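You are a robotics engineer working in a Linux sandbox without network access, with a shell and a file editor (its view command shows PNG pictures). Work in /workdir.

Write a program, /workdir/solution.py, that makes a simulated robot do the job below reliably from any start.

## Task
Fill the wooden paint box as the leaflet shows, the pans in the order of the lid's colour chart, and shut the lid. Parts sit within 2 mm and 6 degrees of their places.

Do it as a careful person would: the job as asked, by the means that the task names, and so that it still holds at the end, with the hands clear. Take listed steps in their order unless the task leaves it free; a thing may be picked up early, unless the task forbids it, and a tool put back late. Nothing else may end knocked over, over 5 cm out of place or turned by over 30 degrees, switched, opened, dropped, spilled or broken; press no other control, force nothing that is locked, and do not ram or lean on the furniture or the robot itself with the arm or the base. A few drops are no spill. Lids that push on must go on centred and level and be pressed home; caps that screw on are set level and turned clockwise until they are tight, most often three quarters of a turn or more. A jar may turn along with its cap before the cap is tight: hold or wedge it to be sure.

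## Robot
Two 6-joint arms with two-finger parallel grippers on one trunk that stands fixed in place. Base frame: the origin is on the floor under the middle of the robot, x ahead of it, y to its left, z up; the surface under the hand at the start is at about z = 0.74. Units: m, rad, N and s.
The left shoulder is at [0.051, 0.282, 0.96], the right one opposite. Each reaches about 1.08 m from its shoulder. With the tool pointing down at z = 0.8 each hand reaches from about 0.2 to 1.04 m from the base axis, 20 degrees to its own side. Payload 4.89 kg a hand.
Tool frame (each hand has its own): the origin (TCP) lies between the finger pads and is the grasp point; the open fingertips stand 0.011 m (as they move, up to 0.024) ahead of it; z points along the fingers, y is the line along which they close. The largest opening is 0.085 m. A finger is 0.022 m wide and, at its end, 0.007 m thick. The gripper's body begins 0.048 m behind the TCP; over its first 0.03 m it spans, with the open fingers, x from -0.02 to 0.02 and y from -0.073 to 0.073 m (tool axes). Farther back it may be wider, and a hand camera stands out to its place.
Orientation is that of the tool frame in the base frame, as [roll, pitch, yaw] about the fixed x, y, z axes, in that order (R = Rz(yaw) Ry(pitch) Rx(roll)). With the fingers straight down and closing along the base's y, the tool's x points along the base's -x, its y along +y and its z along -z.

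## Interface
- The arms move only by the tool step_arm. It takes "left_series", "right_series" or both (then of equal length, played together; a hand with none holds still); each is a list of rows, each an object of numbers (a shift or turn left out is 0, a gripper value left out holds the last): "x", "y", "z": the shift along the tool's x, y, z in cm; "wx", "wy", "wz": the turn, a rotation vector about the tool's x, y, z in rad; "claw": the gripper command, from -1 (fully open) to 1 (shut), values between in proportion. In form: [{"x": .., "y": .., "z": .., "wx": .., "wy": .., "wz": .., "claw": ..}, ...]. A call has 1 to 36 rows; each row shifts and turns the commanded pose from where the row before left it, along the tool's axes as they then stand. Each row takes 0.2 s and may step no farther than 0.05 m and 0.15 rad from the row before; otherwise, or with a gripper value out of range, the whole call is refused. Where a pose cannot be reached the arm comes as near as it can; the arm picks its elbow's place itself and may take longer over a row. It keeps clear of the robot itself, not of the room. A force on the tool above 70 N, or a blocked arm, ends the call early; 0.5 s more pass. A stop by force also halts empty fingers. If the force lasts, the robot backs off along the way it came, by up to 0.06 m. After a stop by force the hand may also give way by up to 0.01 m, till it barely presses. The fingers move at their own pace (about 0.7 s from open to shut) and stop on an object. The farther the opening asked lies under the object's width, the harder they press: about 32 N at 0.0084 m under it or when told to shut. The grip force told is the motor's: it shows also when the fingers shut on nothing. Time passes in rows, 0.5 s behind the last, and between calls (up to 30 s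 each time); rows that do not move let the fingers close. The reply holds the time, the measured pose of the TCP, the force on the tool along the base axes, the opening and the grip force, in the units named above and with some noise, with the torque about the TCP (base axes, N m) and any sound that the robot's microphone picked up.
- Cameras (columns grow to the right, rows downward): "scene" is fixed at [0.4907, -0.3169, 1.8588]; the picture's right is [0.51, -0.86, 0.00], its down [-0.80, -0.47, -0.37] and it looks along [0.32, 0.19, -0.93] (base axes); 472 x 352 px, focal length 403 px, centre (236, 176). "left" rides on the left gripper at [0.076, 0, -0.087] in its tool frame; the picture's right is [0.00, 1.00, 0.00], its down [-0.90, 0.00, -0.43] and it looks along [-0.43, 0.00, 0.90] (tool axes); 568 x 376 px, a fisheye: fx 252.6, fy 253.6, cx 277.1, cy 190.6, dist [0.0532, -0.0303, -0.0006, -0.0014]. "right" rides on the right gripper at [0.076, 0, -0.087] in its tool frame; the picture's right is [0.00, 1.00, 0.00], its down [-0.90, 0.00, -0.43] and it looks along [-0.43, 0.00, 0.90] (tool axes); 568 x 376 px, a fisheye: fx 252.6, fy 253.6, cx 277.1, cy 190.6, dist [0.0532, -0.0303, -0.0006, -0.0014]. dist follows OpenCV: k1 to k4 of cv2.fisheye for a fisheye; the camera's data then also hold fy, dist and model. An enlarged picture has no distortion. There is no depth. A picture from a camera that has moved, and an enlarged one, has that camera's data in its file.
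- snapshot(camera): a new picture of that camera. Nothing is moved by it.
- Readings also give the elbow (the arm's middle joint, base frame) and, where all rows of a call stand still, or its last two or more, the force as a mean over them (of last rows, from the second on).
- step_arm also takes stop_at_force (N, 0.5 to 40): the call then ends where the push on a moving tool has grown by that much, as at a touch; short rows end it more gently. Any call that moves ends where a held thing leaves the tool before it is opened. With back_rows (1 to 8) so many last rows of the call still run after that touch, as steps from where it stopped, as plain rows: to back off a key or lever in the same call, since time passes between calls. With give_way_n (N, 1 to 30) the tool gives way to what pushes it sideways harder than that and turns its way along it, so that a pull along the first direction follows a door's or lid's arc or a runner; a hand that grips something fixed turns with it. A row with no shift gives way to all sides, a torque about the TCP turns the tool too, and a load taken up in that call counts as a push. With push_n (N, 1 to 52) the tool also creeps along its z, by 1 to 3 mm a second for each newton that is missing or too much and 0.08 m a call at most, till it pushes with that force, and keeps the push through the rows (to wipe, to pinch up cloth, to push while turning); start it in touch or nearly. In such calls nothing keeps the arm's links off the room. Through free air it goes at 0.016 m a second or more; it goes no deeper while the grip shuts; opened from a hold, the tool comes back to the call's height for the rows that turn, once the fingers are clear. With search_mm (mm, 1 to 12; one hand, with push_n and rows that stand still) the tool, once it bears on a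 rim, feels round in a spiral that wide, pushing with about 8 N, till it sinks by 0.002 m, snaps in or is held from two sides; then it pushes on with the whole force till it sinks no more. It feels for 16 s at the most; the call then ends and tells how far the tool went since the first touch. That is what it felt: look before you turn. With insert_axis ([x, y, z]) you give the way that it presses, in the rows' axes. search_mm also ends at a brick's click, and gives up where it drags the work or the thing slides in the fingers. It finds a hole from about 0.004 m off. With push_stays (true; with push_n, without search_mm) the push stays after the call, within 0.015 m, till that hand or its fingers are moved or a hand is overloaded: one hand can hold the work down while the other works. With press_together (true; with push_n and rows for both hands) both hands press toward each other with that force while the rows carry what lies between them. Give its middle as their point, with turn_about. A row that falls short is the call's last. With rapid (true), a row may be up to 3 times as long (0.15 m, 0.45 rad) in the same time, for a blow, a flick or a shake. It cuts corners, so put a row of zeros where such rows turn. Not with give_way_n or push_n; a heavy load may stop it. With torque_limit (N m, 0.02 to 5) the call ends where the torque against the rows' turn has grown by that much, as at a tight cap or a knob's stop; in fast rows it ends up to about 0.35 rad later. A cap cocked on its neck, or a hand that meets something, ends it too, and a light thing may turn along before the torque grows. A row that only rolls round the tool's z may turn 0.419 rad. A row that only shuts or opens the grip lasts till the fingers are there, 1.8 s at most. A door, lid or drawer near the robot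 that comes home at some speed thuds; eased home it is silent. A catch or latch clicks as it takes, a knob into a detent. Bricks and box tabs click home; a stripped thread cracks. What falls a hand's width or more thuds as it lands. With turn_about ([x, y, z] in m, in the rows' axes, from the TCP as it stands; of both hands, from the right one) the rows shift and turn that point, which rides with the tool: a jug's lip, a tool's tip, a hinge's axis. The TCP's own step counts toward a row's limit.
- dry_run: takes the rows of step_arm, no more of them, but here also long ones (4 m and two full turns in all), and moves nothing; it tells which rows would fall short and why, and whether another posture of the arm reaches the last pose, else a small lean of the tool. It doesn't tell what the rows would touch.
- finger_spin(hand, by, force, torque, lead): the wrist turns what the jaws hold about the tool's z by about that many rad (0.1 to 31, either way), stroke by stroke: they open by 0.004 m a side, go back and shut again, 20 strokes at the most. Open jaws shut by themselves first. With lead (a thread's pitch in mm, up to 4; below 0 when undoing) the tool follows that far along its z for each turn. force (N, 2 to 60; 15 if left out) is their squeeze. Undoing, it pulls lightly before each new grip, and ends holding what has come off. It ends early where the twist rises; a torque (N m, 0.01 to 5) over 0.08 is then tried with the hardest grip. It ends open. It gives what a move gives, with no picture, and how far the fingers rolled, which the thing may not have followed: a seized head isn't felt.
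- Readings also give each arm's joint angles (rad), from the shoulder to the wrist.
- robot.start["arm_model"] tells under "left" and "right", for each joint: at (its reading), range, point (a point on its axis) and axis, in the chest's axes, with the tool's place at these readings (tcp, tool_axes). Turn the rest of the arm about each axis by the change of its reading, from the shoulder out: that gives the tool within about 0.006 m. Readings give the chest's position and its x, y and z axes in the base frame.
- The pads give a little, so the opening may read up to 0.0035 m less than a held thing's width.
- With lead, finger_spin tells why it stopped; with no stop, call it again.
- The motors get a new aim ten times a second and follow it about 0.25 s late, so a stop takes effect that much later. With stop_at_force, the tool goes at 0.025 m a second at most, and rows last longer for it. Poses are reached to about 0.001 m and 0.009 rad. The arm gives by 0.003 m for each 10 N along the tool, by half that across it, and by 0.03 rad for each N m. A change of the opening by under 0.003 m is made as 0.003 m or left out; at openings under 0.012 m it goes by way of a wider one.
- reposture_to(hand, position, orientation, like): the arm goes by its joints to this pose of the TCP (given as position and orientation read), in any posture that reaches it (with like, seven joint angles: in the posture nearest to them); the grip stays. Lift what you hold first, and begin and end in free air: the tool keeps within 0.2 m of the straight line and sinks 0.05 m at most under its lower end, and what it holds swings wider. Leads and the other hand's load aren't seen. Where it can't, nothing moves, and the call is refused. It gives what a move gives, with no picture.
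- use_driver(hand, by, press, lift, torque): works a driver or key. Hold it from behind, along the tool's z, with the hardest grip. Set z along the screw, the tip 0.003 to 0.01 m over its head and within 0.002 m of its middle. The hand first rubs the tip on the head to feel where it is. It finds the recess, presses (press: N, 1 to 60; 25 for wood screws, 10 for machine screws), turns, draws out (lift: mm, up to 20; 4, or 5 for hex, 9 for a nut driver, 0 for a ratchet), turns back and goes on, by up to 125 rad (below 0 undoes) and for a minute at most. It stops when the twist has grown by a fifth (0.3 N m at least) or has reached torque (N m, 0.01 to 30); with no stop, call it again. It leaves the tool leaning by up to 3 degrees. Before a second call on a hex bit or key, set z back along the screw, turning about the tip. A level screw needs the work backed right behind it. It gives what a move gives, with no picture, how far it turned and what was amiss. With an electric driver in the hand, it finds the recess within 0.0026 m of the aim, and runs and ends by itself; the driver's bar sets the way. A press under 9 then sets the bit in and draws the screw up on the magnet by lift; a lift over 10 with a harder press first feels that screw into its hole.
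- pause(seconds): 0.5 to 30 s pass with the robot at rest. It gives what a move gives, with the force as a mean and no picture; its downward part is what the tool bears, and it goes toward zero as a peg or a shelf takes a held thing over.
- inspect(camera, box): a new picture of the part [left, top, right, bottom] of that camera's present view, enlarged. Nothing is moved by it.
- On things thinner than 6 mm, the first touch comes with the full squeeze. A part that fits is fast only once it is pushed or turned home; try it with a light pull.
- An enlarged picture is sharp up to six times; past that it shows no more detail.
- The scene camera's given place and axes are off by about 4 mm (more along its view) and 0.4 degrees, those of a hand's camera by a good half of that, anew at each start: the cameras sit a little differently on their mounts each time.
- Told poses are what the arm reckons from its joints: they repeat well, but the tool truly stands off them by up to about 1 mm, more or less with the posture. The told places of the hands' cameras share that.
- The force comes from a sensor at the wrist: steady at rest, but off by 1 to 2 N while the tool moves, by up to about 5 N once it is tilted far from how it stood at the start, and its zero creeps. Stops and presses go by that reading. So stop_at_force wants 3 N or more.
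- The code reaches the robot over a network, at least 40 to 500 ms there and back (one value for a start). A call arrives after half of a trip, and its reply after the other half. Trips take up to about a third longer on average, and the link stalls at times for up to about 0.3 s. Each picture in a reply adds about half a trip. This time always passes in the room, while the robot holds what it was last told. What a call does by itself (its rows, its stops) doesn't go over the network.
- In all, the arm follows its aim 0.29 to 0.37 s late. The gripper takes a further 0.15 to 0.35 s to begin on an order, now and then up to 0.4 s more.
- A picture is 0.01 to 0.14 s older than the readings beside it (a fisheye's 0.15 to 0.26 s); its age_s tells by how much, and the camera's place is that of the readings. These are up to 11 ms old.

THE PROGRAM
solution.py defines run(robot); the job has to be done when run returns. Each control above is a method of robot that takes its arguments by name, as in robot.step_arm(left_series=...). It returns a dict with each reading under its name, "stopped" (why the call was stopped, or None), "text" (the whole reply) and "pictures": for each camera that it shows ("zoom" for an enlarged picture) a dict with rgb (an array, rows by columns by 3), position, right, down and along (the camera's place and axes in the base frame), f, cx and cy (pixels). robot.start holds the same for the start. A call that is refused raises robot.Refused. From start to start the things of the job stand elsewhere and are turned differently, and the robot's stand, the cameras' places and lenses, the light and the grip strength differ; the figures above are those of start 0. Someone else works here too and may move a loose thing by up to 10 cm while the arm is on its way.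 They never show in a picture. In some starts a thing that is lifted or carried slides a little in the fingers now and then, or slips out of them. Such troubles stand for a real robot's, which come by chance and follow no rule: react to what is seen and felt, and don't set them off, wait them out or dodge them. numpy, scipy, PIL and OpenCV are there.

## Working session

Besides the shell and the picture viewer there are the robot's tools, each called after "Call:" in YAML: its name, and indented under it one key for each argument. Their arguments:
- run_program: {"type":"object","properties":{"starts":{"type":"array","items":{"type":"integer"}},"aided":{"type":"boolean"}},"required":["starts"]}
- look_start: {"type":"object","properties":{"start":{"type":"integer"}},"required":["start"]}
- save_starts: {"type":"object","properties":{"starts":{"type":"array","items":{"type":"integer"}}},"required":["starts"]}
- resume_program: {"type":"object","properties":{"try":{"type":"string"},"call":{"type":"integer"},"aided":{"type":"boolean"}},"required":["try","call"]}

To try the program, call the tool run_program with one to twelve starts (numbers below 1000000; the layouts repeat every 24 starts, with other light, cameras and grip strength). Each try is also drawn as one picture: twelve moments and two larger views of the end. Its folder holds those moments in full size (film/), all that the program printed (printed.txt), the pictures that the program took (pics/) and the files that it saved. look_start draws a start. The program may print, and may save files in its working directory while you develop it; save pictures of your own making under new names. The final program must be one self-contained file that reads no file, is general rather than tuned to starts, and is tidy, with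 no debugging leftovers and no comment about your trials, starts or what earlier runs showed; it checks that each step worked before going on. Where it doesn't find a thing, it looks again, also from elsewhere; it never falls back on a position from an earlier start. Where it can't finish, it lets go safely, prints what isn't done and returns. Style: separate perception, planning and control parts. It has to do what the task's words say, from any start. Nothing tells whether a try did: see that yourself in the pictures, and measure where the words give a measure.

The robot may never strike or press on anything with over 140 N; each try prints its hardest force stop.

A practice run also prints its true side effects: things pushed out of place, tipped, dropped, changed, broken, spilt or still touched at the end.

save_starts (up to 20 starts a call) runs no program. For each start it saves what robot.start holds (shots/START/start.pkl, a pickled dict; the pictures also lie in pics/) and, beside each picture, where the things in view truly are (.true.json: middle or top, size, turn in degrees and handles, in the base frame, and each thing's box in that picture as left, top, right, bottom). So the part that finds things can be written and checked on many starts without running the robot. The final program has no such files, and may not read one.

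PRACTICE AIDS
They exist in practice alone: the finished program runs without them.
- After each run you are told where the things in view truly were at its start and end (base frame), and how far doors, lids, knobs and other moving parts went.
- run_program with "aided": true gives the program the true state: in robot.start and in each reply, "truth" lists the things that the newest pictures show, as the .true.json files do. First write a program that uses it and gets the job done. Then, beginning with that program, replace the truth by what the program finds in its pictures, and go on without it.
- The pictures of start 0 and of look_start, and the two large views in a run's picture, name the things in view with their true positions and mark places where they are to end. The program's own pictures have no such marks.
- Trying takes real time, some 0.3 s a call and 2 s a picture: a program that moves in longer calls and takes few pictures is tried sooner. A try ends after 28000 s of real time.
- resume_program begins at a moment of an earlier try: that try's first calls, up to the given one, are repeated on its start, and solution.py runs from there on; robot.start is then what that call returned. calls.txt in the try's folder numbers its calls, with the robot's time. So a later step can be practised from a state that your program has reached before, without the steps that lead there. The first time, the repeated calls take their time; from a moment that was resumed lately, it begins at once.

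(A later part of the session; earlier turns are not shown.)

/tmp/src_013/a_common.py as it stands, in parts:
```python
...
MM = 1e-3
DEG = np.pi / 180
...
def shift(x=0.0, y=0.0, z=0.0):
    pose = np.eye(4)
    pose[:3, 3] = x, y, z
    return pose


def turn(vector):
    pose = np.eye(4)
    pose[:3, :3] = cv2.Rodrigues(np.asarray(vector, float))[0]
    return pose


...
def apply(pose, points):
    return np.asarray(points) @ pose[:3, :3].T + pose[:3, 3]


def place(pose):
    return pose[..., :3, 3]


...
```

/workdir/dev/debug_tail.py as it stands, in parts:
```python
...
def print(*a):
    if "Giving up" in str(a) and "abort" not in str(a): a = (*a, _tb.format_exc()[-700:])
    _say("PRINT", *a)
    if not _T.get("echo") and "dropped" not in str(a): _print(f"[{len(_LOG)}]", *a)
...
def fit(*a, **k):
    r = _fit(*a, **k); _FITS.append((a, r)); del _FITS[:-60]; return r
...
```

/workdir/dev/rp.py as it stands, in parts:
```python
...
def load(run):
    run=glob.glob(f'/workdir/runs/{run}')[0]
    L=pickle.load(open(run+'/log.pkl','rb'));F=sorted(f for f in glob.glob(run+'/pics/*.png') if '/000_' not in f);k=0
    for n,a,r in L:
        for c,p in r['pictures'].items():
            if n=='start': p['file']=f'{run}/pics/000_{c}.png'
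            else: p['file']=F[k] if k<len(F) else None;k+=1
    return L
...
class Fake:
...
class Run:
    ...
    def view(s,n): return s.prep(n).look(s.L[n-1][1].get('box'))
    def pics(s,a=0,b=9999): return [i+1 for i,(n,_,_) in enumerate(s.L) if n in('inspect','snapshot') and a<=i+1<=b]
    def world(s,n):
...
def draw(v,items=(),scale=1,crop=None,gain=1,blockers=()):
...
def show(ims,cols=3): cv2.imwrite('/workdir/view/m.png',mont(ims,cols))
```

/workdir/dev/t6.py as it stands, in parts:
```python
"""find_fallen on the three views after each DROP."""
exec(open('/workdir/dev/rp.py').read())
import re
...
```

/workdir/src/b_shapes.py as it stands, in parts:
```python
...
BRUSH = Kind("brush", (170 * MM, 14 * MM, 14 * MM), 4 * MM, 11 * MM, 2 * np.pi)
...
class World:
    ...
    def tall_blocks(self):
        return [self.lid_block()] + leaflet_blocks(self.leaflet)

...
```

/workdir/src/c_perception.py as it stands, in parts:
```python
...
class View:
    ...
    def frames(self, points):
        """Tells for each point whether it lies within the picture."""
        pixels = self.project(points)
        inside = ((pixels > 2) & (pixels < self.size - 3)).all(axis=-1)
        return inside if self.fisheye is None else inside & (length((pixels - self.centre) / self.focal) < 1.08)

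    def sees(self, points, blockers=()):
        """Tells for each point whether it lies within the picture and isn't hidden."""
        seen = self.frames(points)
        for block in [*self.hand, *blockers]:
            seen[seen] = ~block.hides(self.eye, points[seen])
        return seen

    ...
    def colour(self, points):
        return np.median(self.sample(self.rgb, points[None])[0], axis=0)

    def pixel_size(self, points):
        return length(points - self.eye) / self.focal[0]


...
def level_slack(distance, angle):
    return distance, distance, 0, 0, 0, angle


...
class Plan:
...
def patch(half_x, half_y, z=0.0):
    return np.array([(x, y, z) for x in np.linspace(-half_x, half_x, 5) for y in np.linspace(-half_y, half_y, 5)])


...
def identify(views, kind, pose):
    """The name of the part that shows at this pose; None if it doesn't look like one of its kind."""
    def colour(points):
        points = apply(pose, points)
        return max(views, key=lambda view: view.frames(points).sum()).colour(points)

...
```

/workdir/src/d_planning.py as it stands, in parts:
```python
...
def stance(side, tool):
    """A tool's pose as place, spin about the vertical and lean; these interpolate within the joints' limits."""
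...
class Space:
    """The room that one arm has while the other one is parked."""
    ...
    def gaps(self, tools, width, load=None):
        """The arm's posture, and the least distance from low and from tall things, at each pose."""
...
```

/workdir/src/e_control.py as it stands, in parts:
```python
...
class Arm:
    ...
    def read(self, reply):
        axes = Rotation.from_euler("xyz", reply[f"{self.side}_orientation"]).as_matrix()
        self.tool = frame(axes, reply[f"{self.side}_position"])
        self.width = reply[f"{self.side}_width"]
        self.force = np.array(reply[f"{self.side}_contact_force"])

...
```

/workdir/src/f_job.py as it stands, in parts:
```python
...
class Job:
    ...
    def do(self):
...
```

Call:
run_program:
  starts: [122,125,126,127,128,129,131,132,136,137,139,140]

```text
start 122: the program ran to its end; ended at 496 s after 233 calls; force stops 0; side effects: none; picture: runs/020_start122/film.png
truly, at the start (base frame, m): wooden paint box middle [0.88, -0.119, 0.751], turned -16.0 degrees; large green pan middle [0.822, 0.097, 0.748], turned -105.0 degrees; large red pan middle [0.693, -0.249, 0.748], turned 57.0 degrees; large blue pan middle [0.638, 0.201, 0.748], turned -119.0 degrees; large yellow pan middle [0.715, 0.221, 0.748], turned 152.0 degrees; large black pan middle [0.661, -0.034, 0.748], turned -149.0 degrees; large pink pan middle [0.657, 0.119, 0.748], turned 138.0 degrees; large brown pan middle [0.611, -0.274, 0.748], turned -47.0 degrees; large teal pan middle [0.635, -0.198, 0.748], turned -167.0 degrees; large orange pan middle [0.689, -0.318, 0.748], turned -79.0 degrees; large purple pan middle [0.577, -0.363, 0.748], turned -12.0 degrees; steel water cup middle [0.77, -0.414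, 0.751], turned -163.0 degrees; white wax block middle [0.917, 0.12, 0.747], turned 39.0 degrees; travel brush middle [0.861, -0.403, 0.747], turned 151.0 degrees
truly, at the end (base frame, m): wooden paint box middle [0.88, -0.119, 0.751], turned -16.0 degrees; large green pan middle [0.847, -0.124, 0.763], turned -16.0 degrees; large blue pan middle [0.788, -0.106, 0.763], turned 164.0 degrees; large yellow pan middle [0.805, -0.047, 0.763], turned 164.0 degrees; large black pan middle [0.907, -0.141, 0.763], turned 164.0 degrees; large pink pan middle [0.894, -0.072, 0.763], turned 164.0 degrees; large brown pan middle [0.877, -0.132, 0.763], turned -17.0 degrees; large teal pan middle [0.818, -0.115, 0.763], turned 164.0 degrees; large purple pan middle [0.924, -0.081, 0.763], turned -16.0 degrees; white wax block middle [0.956, -0.155, 0.764], turned -16.0 degrees; travel brush middle [0.863, -0.178, 0.765], turned -130.0 degrees
truly, parts that move: paint box lid turns from 0 (shut) to 125 (open) degrees: 125 at the start, -0 to 125 on the way, -0 at the end
[32] Trying again: the yellow pan isn't where it was.
[234] The box is filled and shut.
cpu 54s sim 496s calls 234

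start 125: the program ran to its end; ended at 508 s after 223 calls; force stops 0; side effects: none; picture: runs/020_start125/film.png
truly, at the start (base frame, m): wooden paint box middle [0.772, 0.031, 0.751], turned -92.0 degrees; large green pan middle [0.804, 0.349, 0.748], turned 61.0 degrees; large red pan middle [0.756, 0.189, 0.748], turned -24.0 degrees; large blue pan middle [0.794, 0.281, 0.748], turned 36.0 degrees; large yellow pan middle [0.842, 0.2, 0.748], turned 47.0 degrees; large black pan middle [0.552, 0.34, 0.748], turned 31.0 degrees; large pink pan middle [0.702, 0.246, 0.748], turned -103.0 degrees; large brown pan middle [0.614, 0.043, 0.748], turned 53.0 degrees; large teal pan middle [0.656, -0.345, 0.748], turned 177.0 degrees; large orange pan middle [0.692, -0.156, 0.748], turned 109.0 degrees; large purple pan middle [0.778, -0.132, 0.748], turned -2.0 degrees; steel water cup middle [0.751, -0.218, 0.751], turned -80.0 degrees; white wax block middle [0.711, 0.396, 0.747], turned 148.0 degrees; travel brush middle [0.924, -0.138, 0.747], turned 151.0 degrees
truly, at the end (base frame, m): wooden paint box middle [0.771, 0.03, 0.751], turned -92.0 degrees; large green pan middle [0.758, 0.06, 0.763], turned -92.0 degrees; large blue pan middle [0.76, 0.122, 0.763], turned -92.0 degrees; large yellow pan middle [0.822, 0.12, 0.763], turned -92.0 degrees; large black pan middle [0.756, -0.002, 0.763], turned -92.0 degrees; large brown pan middle [0.757, 0.029, 0.763], turned 88.0 degrees; large teal pan middle [0.759, 0.091, 0.763], turned -93.0 degrees; large orange pan middle [0.821, 0.089, 0.763], turned 88.0 degrees; travel brush middle [0.709, 0.031, 0.765], turned 154.0 degrees
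truly, parts that move: paint box lid turns from 0 (shut) to 125 (open) degrees: 125 at the start, -0 to 125 on the way, -0 at the end
[224] The box is filled and shut.
cpu 47s sim 508s calls 224

start 126: the program ran to its end; ended at 535 s after 250 calls; force stops 0; side effects: none; picture: runs/020_start126/film.png
truly, at the start (base frame, m): wooden paint box middle [0.735, -0.062, 0.751], turned 152.0 degrees; large green pan middle [0.933, 0.088, 0.748], turned 66.0 degrees; large red pan middle [0.722, 0.108, 0.748], turned -94.0 degrees; large blue pan middle [0.842, 0.121, 0.748], turned -29.0 degrees; large yellow pan middle [0.886, 0.184, 0.748], turned -153.0 degrees; large black pan middle [0.768, 0.225, 0.748], turned 84.0 degrees; large pink pan middle [0.633, 0.141, 0.748], turned 179.0 degrees; large brown pan middle [0.578, -0.324, 0.748], turned -130.0 degrees; large teal pan middle [0.732, -0.368, 0.748], turned -120.0 degrees; large orange pan middle [0.534, -0.197, 0.748], turned 73.0 degrees; large purple pan middle [0.891, -0.262, 0.748], turned -117.0 degrees; steel water cup middle [0.76, -0.292, 0.751], turned 89.0 degrees; white wax block middle [0.539, 0.237, 0.747], turned -178.0 degrees; travel brush middle [0.822, -0.301, 0.747], turned 158.0 degrees; paint box lid middle [0.668, -0.19, 0.824], turned to 125.0 degrees (shut 0.0, open 125.0)
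truly, at the end (base frame, m): wooden paint box middle [0.735, -0.062, 0.751], turned 152.0 degrees; large green pan middle [0.768, -0.064, 0.763], turned -28.0 degrees; large black pan middle [0.713, -0.035, 0.763], turned -27.0 degrees; large brown pan middle [0.74, -0.049, 0.763], turned 152.0 degrees; steel water cup middle [0.64, -0.065, 0.761], turned -124.0 degrees; travel brush middle [0.763, -0.007, 0.765], turned 39.0 degrees
truly, parts that move: paint box lid turns from 0 (shut) to 125 (open) degrees: 125 at the start, -0 to 125 on the way, -0 at the end
[119] Trying again: a part slipped out of the fingers.
[156] Trying again: a part slipped out of the fingers.
[218] Trying again: the brush isn't where it was.
[251] The box is filled and shut.
cpu 61s sim 536s calls 251

start 127: the program ran to its end; ended at 549 s after 258 calls; force stops 0; side effects: none; picture: runs/020_start127/film.png
truly, at the start (base frame, m): wooden paint box middle [0.78, 0.008, 0.751], turned 0.0 degrees; large green pan middle [0.853, -0.129, 0.748], turned -48.0 degrees; large red pan middle [0.771, 0.209, 0.748], turned 36.0 degrees; large blue pan middle [0.829, 0.272, 0.748], turned 40.0 degrees; large yellow pan middle [0.943, -0.009, 0.748], turned -92.0 degrees; large black pan middle [0.933, 0.146, 0.748], turned -103.0 degrees; large pink pan middle [0.576, 0.219, 0.748], turned -101.0 degrees; large brown pan middle [0.623, -0.119, 0.748], turned -91.0 degrees; large teal pan middle [0.696, -0.202, 0.748], turned 144.0 degrees; large orange pan middle [0.824, -0.334, 0.748], turned 31.0 degrees; large purple pan middle [0.852, -0.439, 0.748], turned -47.0 degrees; steel water cup middle [0.695, -0.34, 0.751], turned -59.0 degrees; white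 wax block middle [0.847, -0.223, 0.747], turned 10.0 degrees; travel brush middle [0.942, -0.268, 0.747], turned 157.0 degrees; paint box lid middle [0.781, 0.153, 0.824], turned to 125.0 degrees (shut 0.0, open 125.0)
truly, at the end (base frame, m): wooden paint box middle [0.78, 0.008, 0.751], turned 0.0 degrees; large green pan middle [0.75, -0.006, 0.763], turned 0.0 degrees; large black pan middle [0.812, -0.006, 0.763], turned -1.0 degrees; large brown pan middle [0.781, -0.006, 0.763], turned 0.0 degrees; travel brush middle [0.779, -0.054, 0.765], turned -114.0 degrees
truly, parts that move: paint box lid turns from 0 (shut) to 125 (open) degrees: 125 at the start, -0 to 125 on the way, -0 at the end
[197] Trying again: a part slipped out of the fingers.
[207] Trying again: a part slipped out of the fingers.
[259] The box is filled and shut.
cpu 67s sim 549s calls 259

start 128: the program ran to its end; ended at 538 s after 231 calls; force stops 0; side effects: none; picture: runs/020_start128/film.png
truly, at the start (base frame, m): wooden paint box middle [0.845, -0.084, 0.751], turned 10.0 degrees; large green pan middle [0.614, 0.166, 0.748], turned -21.0 degrees; large red pan middle [0.569, -0.118, 0.748], turned 158.0 degrees; large blue pan middle [0.737, 0.09, 0.748], turned -84.0 degrees; large yellow pan middle [0.563, 0.249, 0.748], turned 129.0 degrees; large black pan middle [0.555, 0.033, 0.748], turned -176.0 degrees; large pink pan middle [0.886, 0.169, 0.748], turned 32.0 degrees; large brown pan middle [0.711, -0.305, 0.748], turned 60.0 degrees; large teal pan middle [0.657, -0.423, 0.748], turned -152.0 degrees; large orange pan middle [0.61, -0.359, 0.748], turned -45.0 degrees; large purple pan middle [0.647, -0.071, 0.748],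 turned 29.0 degrees; steel water cup middle [0.725, -0.232, 0.751], turned -158.0 degrees; white wax block middle [0.824, 0.197, 0.747], turned 35.0 degrees; travel brush middle [0.813, -0.327, 0.747], turned 172.0 degrees; paint box lid middle [0.821, 0.059, 0.824], turned to 125.0 degrees (shut 0.0, open 125.0)
truly, at the end (base frame, m): wooden paint box middle [0.844, -0.085, 0.751], turned 10.0 degrees; large green pan middle [0.817, -0.104, 0.763], turned 10.0 degrees; large red pan middle [0.807, -0.043, 0.763], turned -170.0 degrees; large blue pan middle [0.756, -0.115, 0.763], turned 10.0 degrees; large yellow pan middle [0.745, -0.054, 0.763], turned -170.0 degrees; large black pan middle [0.878, -0.094, 0.763], turned -170.0 degrees; large pink pan middle [0.837, -0.037, 0.763], turned 10.0 degrees; large brown pan middle [0.848, -0.098, 0.763], turned 10.0 degrees; large teal pan middle [0.786, -0.11, 0.763], turned -170.0 degrees; large orange pan middle [0.775, -0.048, 0.763], turned 10.0 degrees; large purple pan middle [0.867, -0.033, 0.763], turned 10.0 degrees; steel water cup middle [0.918, -0.025, 0.761], turned -102.0 degrees; white wax block middle [0.928, -0.084, 0.764], turned 11.0 degrees; travel brush middle [0.855, -0.146, 0.765], turned -104.0 degrees
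truly, parts that move: paint box lid turns from 0 (shut) to 125 (open) degrees: 125 at the start, -0 to 125 on the way, -0 at the end
[232] The box is filled and shut.
cpu 54s sim 538s calls 232

start 129: the program ran to its end; ended at 500 s after 236 calls; force stops 0; side effects: none; picture: runs/020_start129/film.png
truly, at the start (base frame, m): wooden paint box middle [0.78, -0.019, 0.751], turned -102.0 degrees; large green pan middle [0.786, 0.183, 0.748], turned 175.0 degrees; large red pan middle [0.667, 0.15, 0.748], turned 14.0 degrees; large blue pan middle [0.837, 0.315, 0.748], turned -148.0 degrees; large yellow pan middle [0.603, -0.002, 0.748], turned 128.0 degrees; large black pan middle [0.563, 0.217, 0.748], turned -36.0 degrees; large pink pan middle [0.968, 0.208, 0.748], turned 70.0 degrees; large brown pan middle [0.712, -0.352, 0.748], turned 143.0 degrees; large teal pan middle [0.622, -0.161, 0.748], turned 170.0 degrees; large orange pan middle [0.761, -0.254, 0.748], turned -133.0 degrees; large purple pan middle [0.881, -0.247, 0.748], turned 92.0 degrees; steel water cup middle [0.808, -0.411, 0.751], turned -26.0 degrees; white wax block middle [0.689, 0.299, 0.747], turned 125.0 degrees; travel brush middle [0.809, -0.273, 0.747], turned 152.0 degrees; paint box lid middle [0.921, -0.05, 0.824], turned to 125.0 degrees (shut 0.0, open 125.0)
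truly, at the end (base frame, m): wooden paint box middle [0.777, -0.021, 0.751], turned -102.0 degrees; large green pan middle [0.769, 0.011, 0.763], turned 78.0 degrees; large red pan middle [0.83, -0.001, 0.763], turned 78.0 degrees; large blue pan middle [0.782, 0.072, 0.763], turned 78.0 degrees; large yellow pan middle [0.843, 0.06, 0.763], turned 78.0 degrees; large black pan middle [0.756, -0.05, 0.763], turned -102.0 degrees; large pink pan middle [0.824, -0.032, 0.763], turned 78.0 degrees; large brown pan middle [0.762, -0.019, 0.763], turned -102.0 degrees; large teal pan middle [0.776, 0.041, 0.763], turned -102.0 degrees; large orange pan middle [0.836, 0.029, 0.763], turned -102.0 degrees; large purple pan middle [0.817, -0.062, 0.763], turned 78.0 degrees; steel water cup middle [0.805, -0.112, 0.761], turned -7.0 degrees; white wax block middle [0.746, -0.1, 0.764], turned 79.0 degrees; travel brush middle [0.716, -0.009, 0.765], turned 144.0 degrees
truly, parts that move: paint box lid turns from 0 (shut) to 125 (open) degrees: 125 at the start, -0 to 125 on the way, -0 at the end
[237] The box is filled and shut.
cpu 49s sim 500s calls 237

start 131: the program ran to its end; ended at 788 s after 306 calls; force stops 0; side effects: none; picture: runs/020_start131/film.png
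truly, at the start (base frame, m): wooden paint box middle [0.747, -0.164, 0.751], turned -80.0 degrees; large green pan middle [0.649, 0.181, 0.748], turned -77.0 degrees; large red pan middle [0.875, 0.014, 0.748], turned -105.0 degrees; large blue pan middle [0.82, 0.076, 0.748], turned 78.0 degrees; large yellow pan middle [0.96, -0.035, 0.748], turned -68.0 degrees; large black pan middle [0.909, 0.085, 0.748], turned 1.0 degrees; large pink pan middle [0.855, 0.189, 0.748], turned -50.0 degrees; large orange pan middle [0.864, -0.523, 0.748], turned 7.0 degrees; large purple pan middle [0.755, -0.37, 0.748], turned 7.0 degrees; steel water cup middle [0.711, -0.448, 0.751], turned -64.0 degrees; white wax block middle [1.034, 0.035, 0.747], turned -22.0 degrees; travel brush middle [0.909, -0.379, 0.747], turned 174.0 degrees; paint box lid middle [0.889, -0.139, 0.824], turned to 125.0 degrees (shut 0.0, open 125.0)
truly, at the end (base frame, m): wooden paint box middle [0.747, -0.164, 0.751], turned -80.0 degrees; large green pan middle [0.728, -0.137, 0.763], turned -80.0 degrees; large red pan middle [0.789, -0.126, 0.763], turned -80.0 degrees; large blue pan middle [0.717, -0.075, 0.763], turned 100.0 degrees; large yellow pan middle [0.778, -0.065, 0.763], turned -80.0 degrees; large black pan middle [0.738, -0.197, 0.763], turned -80.0 degrees; large pink pan middle [0.794, -0.157, 0.763], turned -80.0 degrees; large brown pan middle [0.733, -0.167, 0.763], turned -80.0 degrees; large teal pan middle [0.723, -0.106, 0.763], turned -79.0 degrees; large purple pan middle [0.8, -0.187, 0.763], turned 100.0 degrees; steel water cup middle [0.807, -0.237, 0.761], turned -39.0 degrees; white wax block middle [0.748, -0.248, 0.764], turned -80.0 degrees; travel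 brush middle [0.686, -0.174, 0.765], turned 166.0 degrees
truly, parts that move: paint box lid turns from 0 (shut) to 125 (open) degrees: 125 at the start, -0 to 125 on the way, -0 at the end
[44] Trying again: the right arm has no clear way.
[44] Trying again: the right arm has no clear way.
[131] Trying again: the purple pan isn't where it was.
[307] The box is filled and shut.
cpu 141s sim 788s calls 307

start 132: the program ran to its end; ended at 591 s after 255 calls; force stops 0; side effects: none; picture: runs/020_start132/film.png
truly, at the start (base frame, m): wooden paint box middle [0.784, -0.016, 0.751], turned -88.0 degrees; large green pan middle [0.578, 0.062, 0.748], turned 97.0 degrees; large red pan middle [0.941, 0.055, 0.748], turned 150.0 degrees; large blue pan middle [0.851, 0.161, 0.748], turned 74.0 degrees; large yellow pan middle [0.753, 0.301, 0.748], turned 55.0 degrees; large black pan middle [0.621, 0.289, 0.748], turned -132.0 degrees; large pink pan middle [0.826, 0.327, 0.748], turned -30.0 degrees; large brown pan middle [0.696, -0.174, 0.748], turned 0.0 degrees; large teal pan middle [0.602, -0.259, 0.748], turned -149.0 degrees; large orange pan middle [0.654, 0.086, 0.748], turned 119.0 degrees; large purple pan middle [0.565, -0.101, 0.748], turned 78.0 degrees; steel water cup middle [0.721, -0.438, 0.751], turned 26.0 degrees; white wax block middle [0.888, 0.265, 0.747], turned -62.0 degrees; travel brush middle [0.84, -0.299, 0.747], turned 147.0 degrees
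truly, at the end (base frame, m): wooden paint box middle [0.782, -0.018, 0.751], turned -88.0 degrees; large green pan middle [0.766, 0.012, 0.763], turned 93.0 degrees; large red pan middle [0.829, 0.014, 0.763], turned 92.0 degrees; large blue pan middle [0.764, 0.074, 0.763], turned -88.0 degrees; large black pan middle [0.769, -0.05, 0.763], turned 92.0 degrees; large brown pan middle [0.768, -0.02, 0.763], turned 92.0 degrees; large teal pan middle [0.765, 0.042, 0.763], turned -88.0 degrees; large purple pan middle [0.831, -0.048, 0.763], turned 92.0 degrees; steel water cup middle [0.831, -0.099, 0.761], turned 59.0 degrees; white wax block middle [0.772, -0.101, 0.764], turned -88.0 degrees; travel brush middle [0.721, -0.021, 0.765], turned 159.0 degrees
truly, parts that move: paint box lid turns from 0 (shut) to 125 (open) degrees: 125 at the start, -0 to 125 on the way, -0 at the end
[256] The box is filled and shut.
cpu 66s sim 591s calls 256

start 136: the program ran to its end; ended at 540 s after 231 calls; force stops 0; side effects: none; picture: runs/020_start136/film.png
truly, at the start (base frame, m): wooden paint box middle [0.915, 0.128, 0.751], turned -1.0 degrees; large green pan middle [0.735, 0.36, 0.748], turned -63.0 degrees; large red pan middle [0.488, 0.237, 0.748], turned -21.0 degrees; large blue pan middle [0.726, 0.157, 0.748], turned -104.0 degrees; large yellow pan middle [0.746, -0.04, 0.748], turned 92.0 degrees; large black pan middle [0.74, 0.435, 0.748], turned -132.0 degrees; large pink pan middle [0.747, 0.063, 0.748], turned -69.0 degrees; large brown pan middle [0.768, -0.103, 0.748], turned -166.0 degrees; large teal pan middle [0.619, 0.059, 0.748], turned -148.0 degrees; large orange pan middle [0.76, -0.26, 0.748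], turned -65.0 degrees; large purple pan middle [0.689, -0.137, 0.748], turned 169.0 degrees; steel water cup middle [0.588, -0.131, 0.751], turned -94.0 degrees; white wax block middle [0.68, 0.291, 0.747], turned 125.0 degrees; travel brush middle [0.849, -0.12, 0.747], turned 151.0 degrees; paint box lid middle [0.918, 0.272, 0.824], turned to 125.0 degrees (shut 0.0, open 125.0)
truly, at the end (base frame, m): wooden paint box middle [0.914, 0.127, 0.751], turned -1.0 degrees; large green pan middle [0.884, 0.113, 0.763], turned -1.0 degrees; large black pan middle [0.946, 0.112, 0.763], turned 179.0 degrees; large brown pan middle [0.915, 0.113, 0.763], turned 179.0 degrees; large purple pan middle [0.947, 0.174, 0.763], turned 179.0 degrees; steel water cup middle [0.998, 0.171, 0.761], turned -64.0 degrees; white wax block middle [0.997, 0.112, 0.764], turned 179.0 degrees; travel brush middle [0.913, 0.064, 0.765], turned -115.0 degrees
truly, parts that move: paint box lid turns from 0 (shut) to 125 (open) degrees: 125 at the start, -0 to 125 on the way, -0 at the end
[63] Trying again: the fingers didn't get the red pan.
[65] Trying again: the red pan isn't where it was.
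[232] The box is filled and shut.
cpu 100s sim 540s calls 232

start 137: the program ran to its end; ended at 544 s after 224 calls; force stops 0; side effects: none; picture: runs/020_start137/film.png
truly, at the start (base frame, m): wooden paint box middle [0.872, -0.135, 0.751], turned 15.0 degrees; large green pan middle [0.748, 0.251, 0.748], turned 40.0 degrees; large red pan middle [0.534, 0.004, 0.748], turned -25.0 degrees; large blue pan middle [0.62, 0.12, 0.748], turned 37.0 degrees; large yellow pan middle [0.685, 0.243, 0.748], turned -47.0 degrees; large black pan middle [0.608, 0.043, 0.748], turned 10.0 degrees; large pink pan middle [0.826, 0.19, 0.748], turned -14.0 degrees; large brown pan middle [0.697, 0.027, 0.748], turned -174.0 degrees; large teal pan middle [0.767, -0.359, 0.748], turned -167.0 degrees; large orange pan middle [0.696, -0.371, 0.748], turned -48.0 degrees; large purple pan middle [0.731, -0.289, 0.748], turned 165.0 degrees; steel water cup middle [0.691, -0.213, 0.751], turned 171.0 degrees; white wax block middle [0.58, -0.133, 0.747], turned -5.0 degrees; travel brush middle [0.827, -0.401, 0.747], turned 143.0 degrees; paint box lid middle [0.835, 0.005, 0.824], turned to 125.0 degrees (shut 0.0, open 125.0)
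truly, at the end (base frame, m): wooden paint box middle [0.87, -0.137, 0.751], turned 16.0 degrees; large green pan middle [0.845, -0.158, 0.763], turned 16.0 degrees; large red pan middle [0.827, -0.099, 0.763], turned 16.0 degrees; large blue pan middle [0.785, -0.176, 0.763], turned 16.0 degrees; large yellow pan middle [0.768, -0.117, 0.763], turned 16.0 degrees; large black pan middle [0.904, -0.142, 0.763], turned 16.0 degrees; large pink pan middle [0.857, -0.091, 0.763], turned 16.0 degrees; large brown pan middle [0.874, -0.15, 0.763], turned -164.0 degrees; large teal pan middle [0.815, -0.168, 0.763], turned -164.0 degrees; large orange pan middle [0.797, -0.108, 0.763], turned 16.0 degrees; large purple pan middle [0.887, -0.082, 0.763], turned -164.0 degrees; steel water cup middle [0.936, -0.07, 0.761], turned -122.0 degrees; white wax block middle [0.953, -0.127, 0.764], turned 16.0 degrees; travel brush middle [0.886, -0.196, 0.765], turned -98.0 degrees
truly, parts that move: paint box lid turns from 0 (shut) to 125 (open) degrees: 125 at the start, -0 to 125 on the way, -0 at the end
[115] Trying again: the teal pan isn't where it was.
[225] The box is filled and shut.
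cpu 54s sim 544s calls 225

start 139: the program ran to its end; ended at 570 s after 251 calls; force stops 0; side effects: none; picture: runs/020_start139/film.png
truly, at the start (base frame, m): wooden paint box middle [0.707, -0.227, 0.751], turned -168.0 degrees; large green pan middle [0.578, -0.065, 0.748], turned 76.0 degrees; large red pan middle [0.922, 0.069, 0.748], turned 34.0 degrees; large blue pan middle [0.691, 0.148, 0.748], turned -37.0 degrees; large yellow pan middle [0.91, 0.007, 0.748], turned 139.0 degrees; large black pan middle [0.842, 0.004, 0.748], turned 125.0 degrees; large pink pan middle [0.881, 0.198, 0.748], turned 55.0 degrees; large brown pan middle [1.001, -0.289, 0.748], turned 45.0 degrees; large teal pan middle [0.8, -0.388, 0.748], turned -173.0 degrees; large orange pan middle [0.73, -0.018, 0.748], turned 48.0 degrees; large purple pan middle [0.881, -0.103, 0.748], turned 108.0 degrees; steel water cup middle [0.892, -0.25, 0.751], turned 83.0 degrees; white wax block middle [0.791, -0.067, 0.747], turned -102.0 degrees; travel brush middle [0.925, -0.434, 0.747], turned 179.0 degrees; paint box lid middle [0.737, -0.369, 0.824], turned to 125.0 degrees (shut 0.0, open 125.0)
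truly, at the end (base frame, m): wooden paint box middle [0.705, -0.228, 0.751], turned -168.0 degrees; large green pan middle [0.731, -0.208, 0.763], turned 12.0 degrees; large red pan middle [0.745, -0.268, 0.763], turned 13.0 degrees; large blue pan middle [0.792, -0.194, 0.763], turned 12.0 degrees; large yellow pan middle [0.805, -0.255, 0.763], turned -167.0 degrees; large black pan middle [0.67, -0.221, 0.763], turned -168.0 degrees; large pink pan middle [0.714, -0.274, 0.763], turned 12.0 degrees; large brown pan middle [0.7, -0.215, 0.763], turned 12.0 degrees; large teal pan middle [0.762, -0.201, 0.763], turned -168.0 degrees; large orange pan middle [0.775, -0.261, 0.763], turned 12.0 degrees; large purple pan middle [0.684, -0.281, 0.763], turned -168.0 degrees; white wax block middle [0.62, -0.231, 0.764], turned -168.0 degrees; travel brush middle [0.692, -0.168, 0.765], turned 78.0 degrees; paint box lid middle [0.705, -0.227, 0.775], turned to -0.0 degrees (shut 0.0, open 125.0)
truly, parts that move: paint box lid turns from 0 (shut) to 125 (open) degrees: 125 at the start, -0 to 125 on the way, -0 at the end
[34] Trying again: the yellow pan isn't where it was.
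[211] Trying again: the brush isn't where it was.
[216] Trying again: the brush isn't where it was.
[252] The box is filled and shut.
cpu 66s sim 570s calls 252

start 140: the program ran to its end; ended at 510 s after 227 calls; force stops 0; side effects: none; picture: runs/020_start140/film.png
truly, at the start (base frame, m): wooden paint box middle [0.81, -0.02, 0.751], turned -90.0 degrees; large green pan middle [0.653, 0.152, 0.748], turned -115.0 degrees; large red pan middle [0.842, 0.3, 0.748], turned 81.0 degrees; large blue pan middle [0.651, 0.017, 0.748], turned 174.0 degrees; large yellow pan middle [0.766, 0.141, 0.748], turned 173.0 degrees; large black pan middle [0.62, -0.119, 0.748], turned -124.0 degrees; large pink pan middle [0.874, 0.224, 0.748], turned 163.0 degrees; large brown pan middle [0.687, -0.275, 0.748], turned 89.0 degrees; large teal pan middle [0.757, -0.276, 0.748], turned 5.0 degrees; large orange pan middle [0.826, -0.299, 0.748], turned 85.0 degrees; large purple pan middle [0.931, -0.263, 0.748], turned -6.0 degrees; steel water cup middle [0.699, -0.184, 0.751], turned -148.0 degrees; white wax block middle [0.845, 0.156, 0.747], turned -120.0 degrees; travel brush middle [0.877, -0.255, 0.747], turned 158.0 degrees
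truly, at the end (base frame, m): wooden paint box middle [0.809, -0.02, 0.751], turned -90.0 degrees; large green pan middle [0.795, 0.01, 0.763], turned -90.0 degrees; large red pan middle [0.857, 0.01, 0.763], turned -90.0 degrees; large blue pan middle [0.795, 0.072, 0.763], turned -90.0 degrees; large yellow pan middle [0.858, 0.072, 0.763], turned 90.0 degrees; large black pan middle [0.796, -0.052, 0.763], turned -90.0 degrees; large pink pan middle [0.858, -0.021, 0.763], turned 90.0 degrees; large brown pan middle [0.795, -0.021, 0.763], turned 90.0 degrees; large teal pan middle [0.795, 0.041, 0.763], turned 90.0 degrees; large orange pan middle [0.857, 0.041, 0.763], turned 90.0 degrees; large purple pan middle [0.857, -0.052, 0.763], turned 90.0 degrees; steel water cup middle [0.855, -0.103, 0.761], turned -149.0 degrees; white wax block middle [0.796, -0.103, 0.764], turned 90.0 degrees; travel brush middle [0.747, -0.02, 0.765], turned 156.0 degrees
truly, parts that move: paint box lid turns from 0 (shut) to 125 (open) degrees: 125 at the start, -0 to 125 on the way, -0 at the end
[102] Trying again: the blue pan isn't where it was.
[228] The box is filled and shut.
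cpu 48s sim 510s calls 228
```

```bash
cd /workdir; t(){ awk -F'[][ ]' -v a=$2 -v b=$3 '$2>=a && $2<=b' runs/$1/trace.txt | cut -c1-180; echo; }; t 020_start131 30 84; t 020_start139 208 226; grep -H "heard" runs/019*/trace.txt runs/020*/trace.txt runs/018*/trace.txt | grep -v "heard: click$" | cut -c1-100; grep -h -A2 "slipped" runs/020*/trace.txt runs/018*/trace.txt | grep SEARCH
```

```text
[30 37s] find_box 746.3,-165.4,762.0@-79.9
[30 37s] read_chart usual
[30 37s] distinct blue pan 820.1,76.1,748.0@77.7 q454; brush 908.2,-380.4,747.0@-68.1 q436; orange pan 864.3,-525.2,748.0@7.1 q430; pink pan 853.8,188.6,748.0@130.0 q423; green pan
[30 37s] SEARCH teal pan [ 0.904 -0.137  0.762]
[32 73s] distinct yellow pan 960.0,-35.3,748.0@112.2 q473; wax block 1035.4,35.3,747.0@157.6 q472; red pan 875.2,14.6,748.0@74.9 q426; water cup 715.7,-441.6,751.0@-0.0 q295; purpl
[32 73s] distinct 
[34 77s] find_fallen  None
[37 95s] distinct wax block 1033.7,35.8,747.0@157.3 q518; black pan 908.4,85.2,748.0@0.6 q511; red pan 875.1,15.0,748.0@74.9 q456; yellow pan 959.0,-34.8,748.0@111.4 q431; brown pa
[37 95s] search 900.4,-230.0,748.0@143.6
[37 95s] LEAD_LID 125 -> 82
[44 130s] lid_angle 81.88650529826393 sup 0.82 0.82 max 0.96
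[44 130s] PRINT Trying again: the right arm has no clear way.
[44 130s] PRINT Trying again: the right arm has no clear way.
[47 154s] distinct teal pan 898.5,-233.2,748.0@146.2 q774
[47 154s] PICK teal pan right tilt 10 w43 o55 fetch
[53 173s] STOP row 13 (right hand): the force on the tool changed by as mu
[53 173s] RELEASE off (-0.3 -0.4 0.1 | 0.4 -0.1 0.0) w 43.3 F [ 1.2 -0.1  0.8]
[55 176s] LEAD_LID 82 -> 125
[61 198s] lid_angle 125.21400957650985 sup 0.68 0.10 max 0.97
[64 209s] distinct yellow pan 959.2,-34.7,748.0@111.8 q738
[64 209s] PICK yellow pan left tilt 38 w38 o50 fetch
[70 225s] RELEASE off (-0.4 -0.5 0.5 | -0.2 0.0 0.2) w 38.0 F [ 1.3 -2.6  2.3]
[74 231s] distinct yellow pan 670.0,-0.6,748.0@141.4 q768
[74 231s] PICK yellow pan left tilt 0 w38 o50 
[80 241s] fit_box sup 1.00 1.00 (-1.5 0.6 -0.6 | -0.0 0.0 -0.2) 746.5,-163.8,761.4@-80.1
[80 241s] fit_held sup 1.00 1.00 max 1.00 (-0.1 -0.0 0.2 | 0.0 0.3 0.3)
[82 246s] RELEASE off (0.3 -0.0 -0.4 | 0.2 0.2 0.2) w 38.0 F [ 0.6 -0.7  0.9]

[211 465s] distinct 
[211 465s] PRINT Trying again: the brush isn't where it was.
[211 465s] SEARCH brush [ 0.924 -0.435  0.747]
[213 469s] distinct brush 925.2,-434.1,747.0@-64.0 q514
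[213 469s] search 925.2,-434.1,747.0@-64.0
[216 475s] distinct 
[216 475s] PRINT Trying again: the brush isn't where it was.
[216 475s] SEARCH brush [ 0.925 -0.434  0.747]
[222 491s] find_fallen sup 0.60 1.00 max 1.00 [170.  14.  14.] q1.00 924.7,-434.2,747.0@-64.0 tilt 0
[222 491s] search 924.7,-434.2,747.0@-64.0
[225 501s] distinct brush 924.4,-433.8,747.0@-64.0 q340
[225 501s] PICK brush right tilt 0 w14 o26 

[120 246s] SEARCH teal pan [ 0.732 -0.368  0.775]
[157 326s] SEARCH brown pan [ 0.454 -0.134  0.83 ]
[198 404s] SEARCH water cup [ 0.725 -0.253  0.82 ]
[208 423s] SEARCH water cup [ 0.721 -0.246  0.82 ]
[343 1041s] SEARCH brush [ 0.743 -0.228  0.813]
[44 100s] SEARCH red pan [0.609 0.176 0.803]
```

```bash
cd /workdir && export OMP_NUM_THREADS=1 OPENBLAS_NUM_THREADS=1 && cat > dev/replay.py <<'E'
"""replay(run, n): the Job as it stood when call n+1 was to be made."""
exec(open('/workdir/dev/rp.py').read())
class Halt(BaseException): pass
def replay(name,n):
    f=Fake(load(name)[:n]);job=Job(f)
    try: job.do()
    except (IndexError,AssertionError,Halt) as e: print('ended',f.i,repr(e)[:100])
    return job
E
cat > /tmp/a.py <<'E'
exec(open('/workdir/dev/replay.py').read())
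_r=Space.route
def route(s,a,b,w,load=None):
    r=_r(s,a,b,w,load)
    if r is None:
        print('NO ROUTE',stance(s.side,a),stance(s.side,b),w);arm,lo,ta=s.gaps(np.array([a,b]),w);print(arm.bend,arm.roll,lo,ta)
        for nm,mv in (('back',-b[:3,2]),('up',Z),('x',s.box[:3,0]),('-x',-s.box[:3,0]),('y',s.box[:3,1])):
            arm,lo,ta=s.gaps(np.array([shift(*mv*d)@b for d in np.arange(0,.13,.015)]),w);print(nm,arm.bend,ta)
        FAILS.append((s,a,b,w))
    return r
FAILS=[]
Space.route=route
job=replay('020_start131',44)
pickle.dump(FAILS,open('/tmp/fails.pkl','wb'))
E
cat > /tmp/b.py <<'E'
exec(open('/workdir/dev/replay.py').read())
job=replay('020_start139',31);W=job.world;R=Run('020_start139');p=W.parts[-1];ims=[]
for ks in ((210,211),(215,216),(224,225)):
    V=[R.view(k) for k in ks]
    for b in (W.tall_blocks(),[]): print(ks,fit(V,brush_outline,p.pose,level_slack(4*MM,8*DEG),2.5*MM,b)[1:],identify(V,BRUSH,p.pose))
    ims+=[cv2.resize(draw(v,[(brush_outline,p.pose)],1,None,1,W.tall_blocks()),(420,420)) for v in V]
show(ims,4)
E
(python3 /tmp/a.py > /tmp/o1 2>&1 & python3 /tmp/b.py > /tmp/o2 2>&1; wait); cat /tmp/o1 /tmp/o2; awk -F'[][ ]' '$2>=150 && $2<=163' runs/020_start126/trace.txt | cut -c1-120
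```

```text
NO ROUTE [ 0.807 -0.201  0.989 -1.393  0.033 -0.174] [ 0.907 -0.221  0.814 -2.207 -0.14   0.104] 0.03200000000000001
[1.204 0.408] [1.502 2.326] [0.04  0.034] [0.036 0.017]
back [0.408 0.355 0.288 0.194 0.    0.    0.    0.    0.   ] [0.017 0.021 0.025 0.028 0.033 0.037 0.04  0.04  0.04 ]
up [0.408 0.382 0.35  0.311 0.261 0.191 0.054 0.    0.   ] [0.017 0.019 0.021 0.023 0.026 0.028 0.03  0.033 0.04 ]
x [0.408 0.422 0.433 0.441 0.446 0.448 0.448 0.445 0.438] [0.017 0.017 0.017 0.017 0.017 0.017 0.018 0.027 0.038]
-x [0.408 0.39  0.368 0.341 0.308 0.267 0.212 0.129 0.   ] [0.017 0.017 0.017 0.017 0.017 0.017 0.017 0.017 0.017]
y [0.408 0.138 0.    0.    0.    0.    0.    0.    0.   ] [0.017 0.031 0.04  0.04  0.04  0.04  0.04  0.04  0.04 ]
Trying again: the right arm has no clear way.
NO ROUTE [ 0.807 -0.201  0.989 -1.393  0.033 -0.174] [ 0.907 -0.221  0.814 -2.207 -0.14   0.104] 0.03200000000000001
[1.204 0.408] [1.502 2.326] [0.04  0.034] [0.036 0.017]
back [0.408 0.355 0.288 0.194 0.    0.    0.    0.    0.   ] [0.017 0.021 0.025 0.028 0.033 0.037 0.04  0.04  0.04 ]
up [0.408 0.382 0.35  0.311 0.261 0.191 0.054 0.    0.   ] [0.017 0.019 0.021 0.023 0.026 0.028 0.03  0.033 0.04 ]
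x [0.408 0.422 0.433 0.441 0.446 0.448 0.448 0.445 0.438] [0.017 0.017 0.017 0.017 0.017 0.017 0.018 0.027 0.038]
-x [0.408 0.39  0.368 0.341 0.308 0.267 0.212 0.129 0.   ] [0.017 0.017 0.017 0.017 0.017 0.017 0.017 0.017 0.017]
y [0.408 0.138 0.    0.    0.    0.    0.    0.    0.   ] [0.017 0.031 0.04  0.04  0.04  0.04  0.04  0.04  0.04 ]
Trying again: the right arm has no clear way.
ended 44 IndexError('list index out of range')
ended 31 IndexError('list index out of range')
(210, 211) (np.float64(0.8909090909090909), 0.55) None
(210, 211) (np.float64(0.8909090909090909), 0.55) None
(215, 216) (np.float64(0.8928571428571429), 0.56) None
(215, 216) (np.float64(0.8928571428571429), 0.56) None
(224, 225) (np.float64(0.8928571428571429), 0.56) None
(224, 225) (np.float64(0.8928571428571429), 0.56) None
[151 313s] distinct brown pan 578.5,-323.6,748.0@50.2 q768
[151 313s] PICK brown pan right tilt 0 w38 o50 
[156 324s] STOP row 15 (right hand): the held thing left the tool; the comm
[156 324s] PRINT Trying again: a part slipped out of the fingers.
[157 326s] SEARCH brown pan [ 0.454 -0.134  0.83 ]
[159 328s] distinct brown pan 449.6,-125.4,748.0@18.2 q517
[159 328s] search 449.6,-125.4,748.0@18.2
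[161 332s] distinct brown pan 449.7,-124.9,748.0@18.1 q769
[161 332s] PICK brown pan right tilt 0 w38 o50 
```

View /workdir/view/m.png

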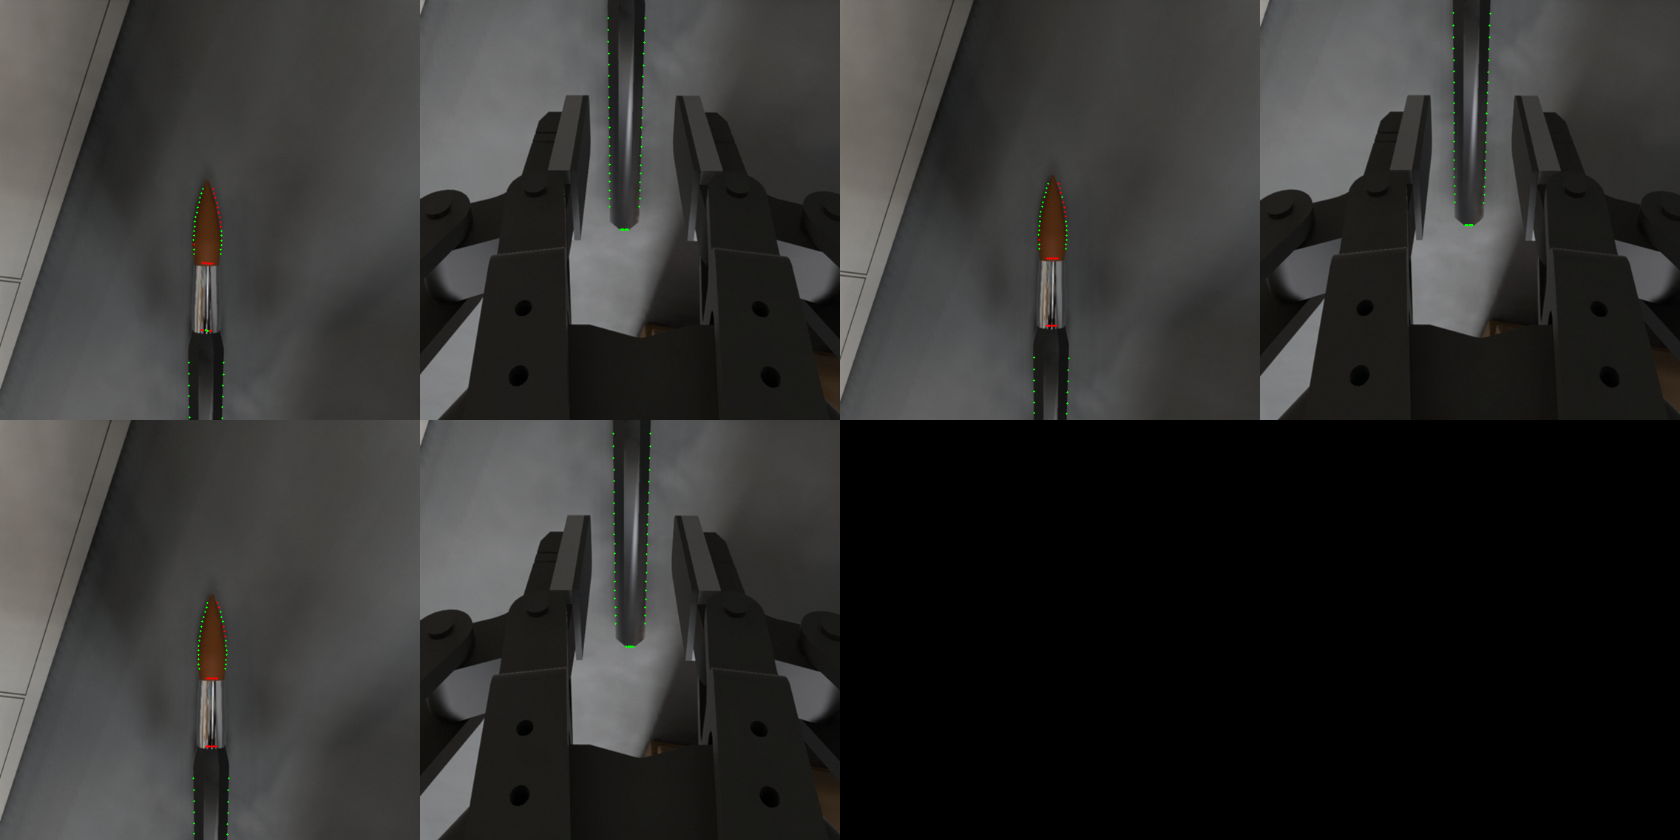

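```bash
cd /workdir && export OMP_NUM_THREADS=1 OPENBLAS_NUM_THREADS=1 && cat > /tmp/a.py <<'E'
exec(open('/workdir/dev/rp.py').read())
import re
for run in sys.argv[1:]:
    R=Run(os.path.basename(run));out=[]
    for l in R.trace:
        m=re.match(r'\[(\d+) .*distinct (?:.*; )?brush (\S+),(\S+),(\S+)@(\S+) ',l)
        if not m: continue
        n=int(m[1]);pose=shift(*(float(m[i])*MM for i in (2,3,4)))@turn(float(m[5])*DEG*Z)
        sets=[[R.view(n-1),R.view(n)]] if R.L[n-1][0]=='inspect' else [[R.view(k)] for k in R.pics(1,30) if R.L[k-1][0]=='snapshot'] if n==30 else []
        for V in sets:
            if len(V)==1 and (not V[0].sees(apply(pose,patch(.085,.007))).all() or V[0].pixel_size(place(pose))>1.6*MM): continue
            p=fit(V,brush_outline,pose,level_slack(4*MM,8*DEG),2.5*MM).pose
            def col(P):
                P=apply(p,P);return max(V,key=lambda v:v.frames(P).sum()).colour(P)
            r=lambda a,b:col(patch(.008,b*MM,3*MM)+.046*X).min()/col(patch(.025,a*MM,3*MM)).min()
            out.append(f"{'C' if len(V)>1 else ''}{r(2,2):.1f}/{r(5,3.5):.1f}")
    print(run[5:],*out)
E
python3 /tmp/a.py runs/020* runs/019*
```

```text
020_start122 2.3/2.2 2.4/2.6 3.6/3.3 C3.9/4.5
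020_start125 3.9/3.6 2.6/2.7 C1.4/2.5
020_start126 2.7/2.5 1.9/2.6 3.5/3.7 3.7/3.5 C4.0/4.5
020_start127 2.6/2.4 3.7/3.7 C4.0/4.5
020_start128 2.7/2.8 2.0/2.4 3.5/3.4 C4.0/4.2
020_start129 2.6/2.6 1.7/2.2 3.4/3.8 3.7/3.5 C2.2/2.5
020_start131 3.3/3.3 2.8/3.1 3.5/3.4 C4.2/4.3
020_start132 2.8/2.6 2.4/2.8 3.9/3.8 3.7/3.6 C2.1/2.5
020_start136 3.9/3.8 2.2/2.6 2.5/2.7 C3.5/3.4
020_start137 2.4/2.5 1.8/2.2 3.6/3.5 C4.1/4.6
020_start139 3.7/3.8 C1.2/2.4
020_start140 2.4/2.9 3.8/4.0 3.6/3.6 C1.7/2.2
019_start120 3.1/2.9 3.9/3.9 C4.6/4.8
019_start121 3.1/3.5 C4.3/4.3
019_start123 3.1/3.3 C4.4/4.5
019_start124 2.6/2.8 3.2/3.5 3.2/3.5 C4.5/4.7
019_start130 4.0/3.8 2.9/3.0 2.4/2.8 2.6/2.5 C4.3/4.3
019_start133 2.5/2.5 2.2/2.6 3.6/3.6 3.7/3.7 C3.9/4.1
019_start134 2.3/2.7 3.7/3.7 3.6/3.6 C4.4/4.3
019_start135 2.1/2.4 2.3/2.9 3.6/3.5 C4.1/4.6
019_start138 3.6/3.5 3.0/3.2 C4.8/4.7
019_start141 2.5/2.7 3.1/2.9 C2.8/3.2
019_start142 1.8/2.3 2.5/3.0 2.2/2.2 C4.4/4.9
019_start143 2.6/2.9 3.2/3.4 C4.3/4.4
```

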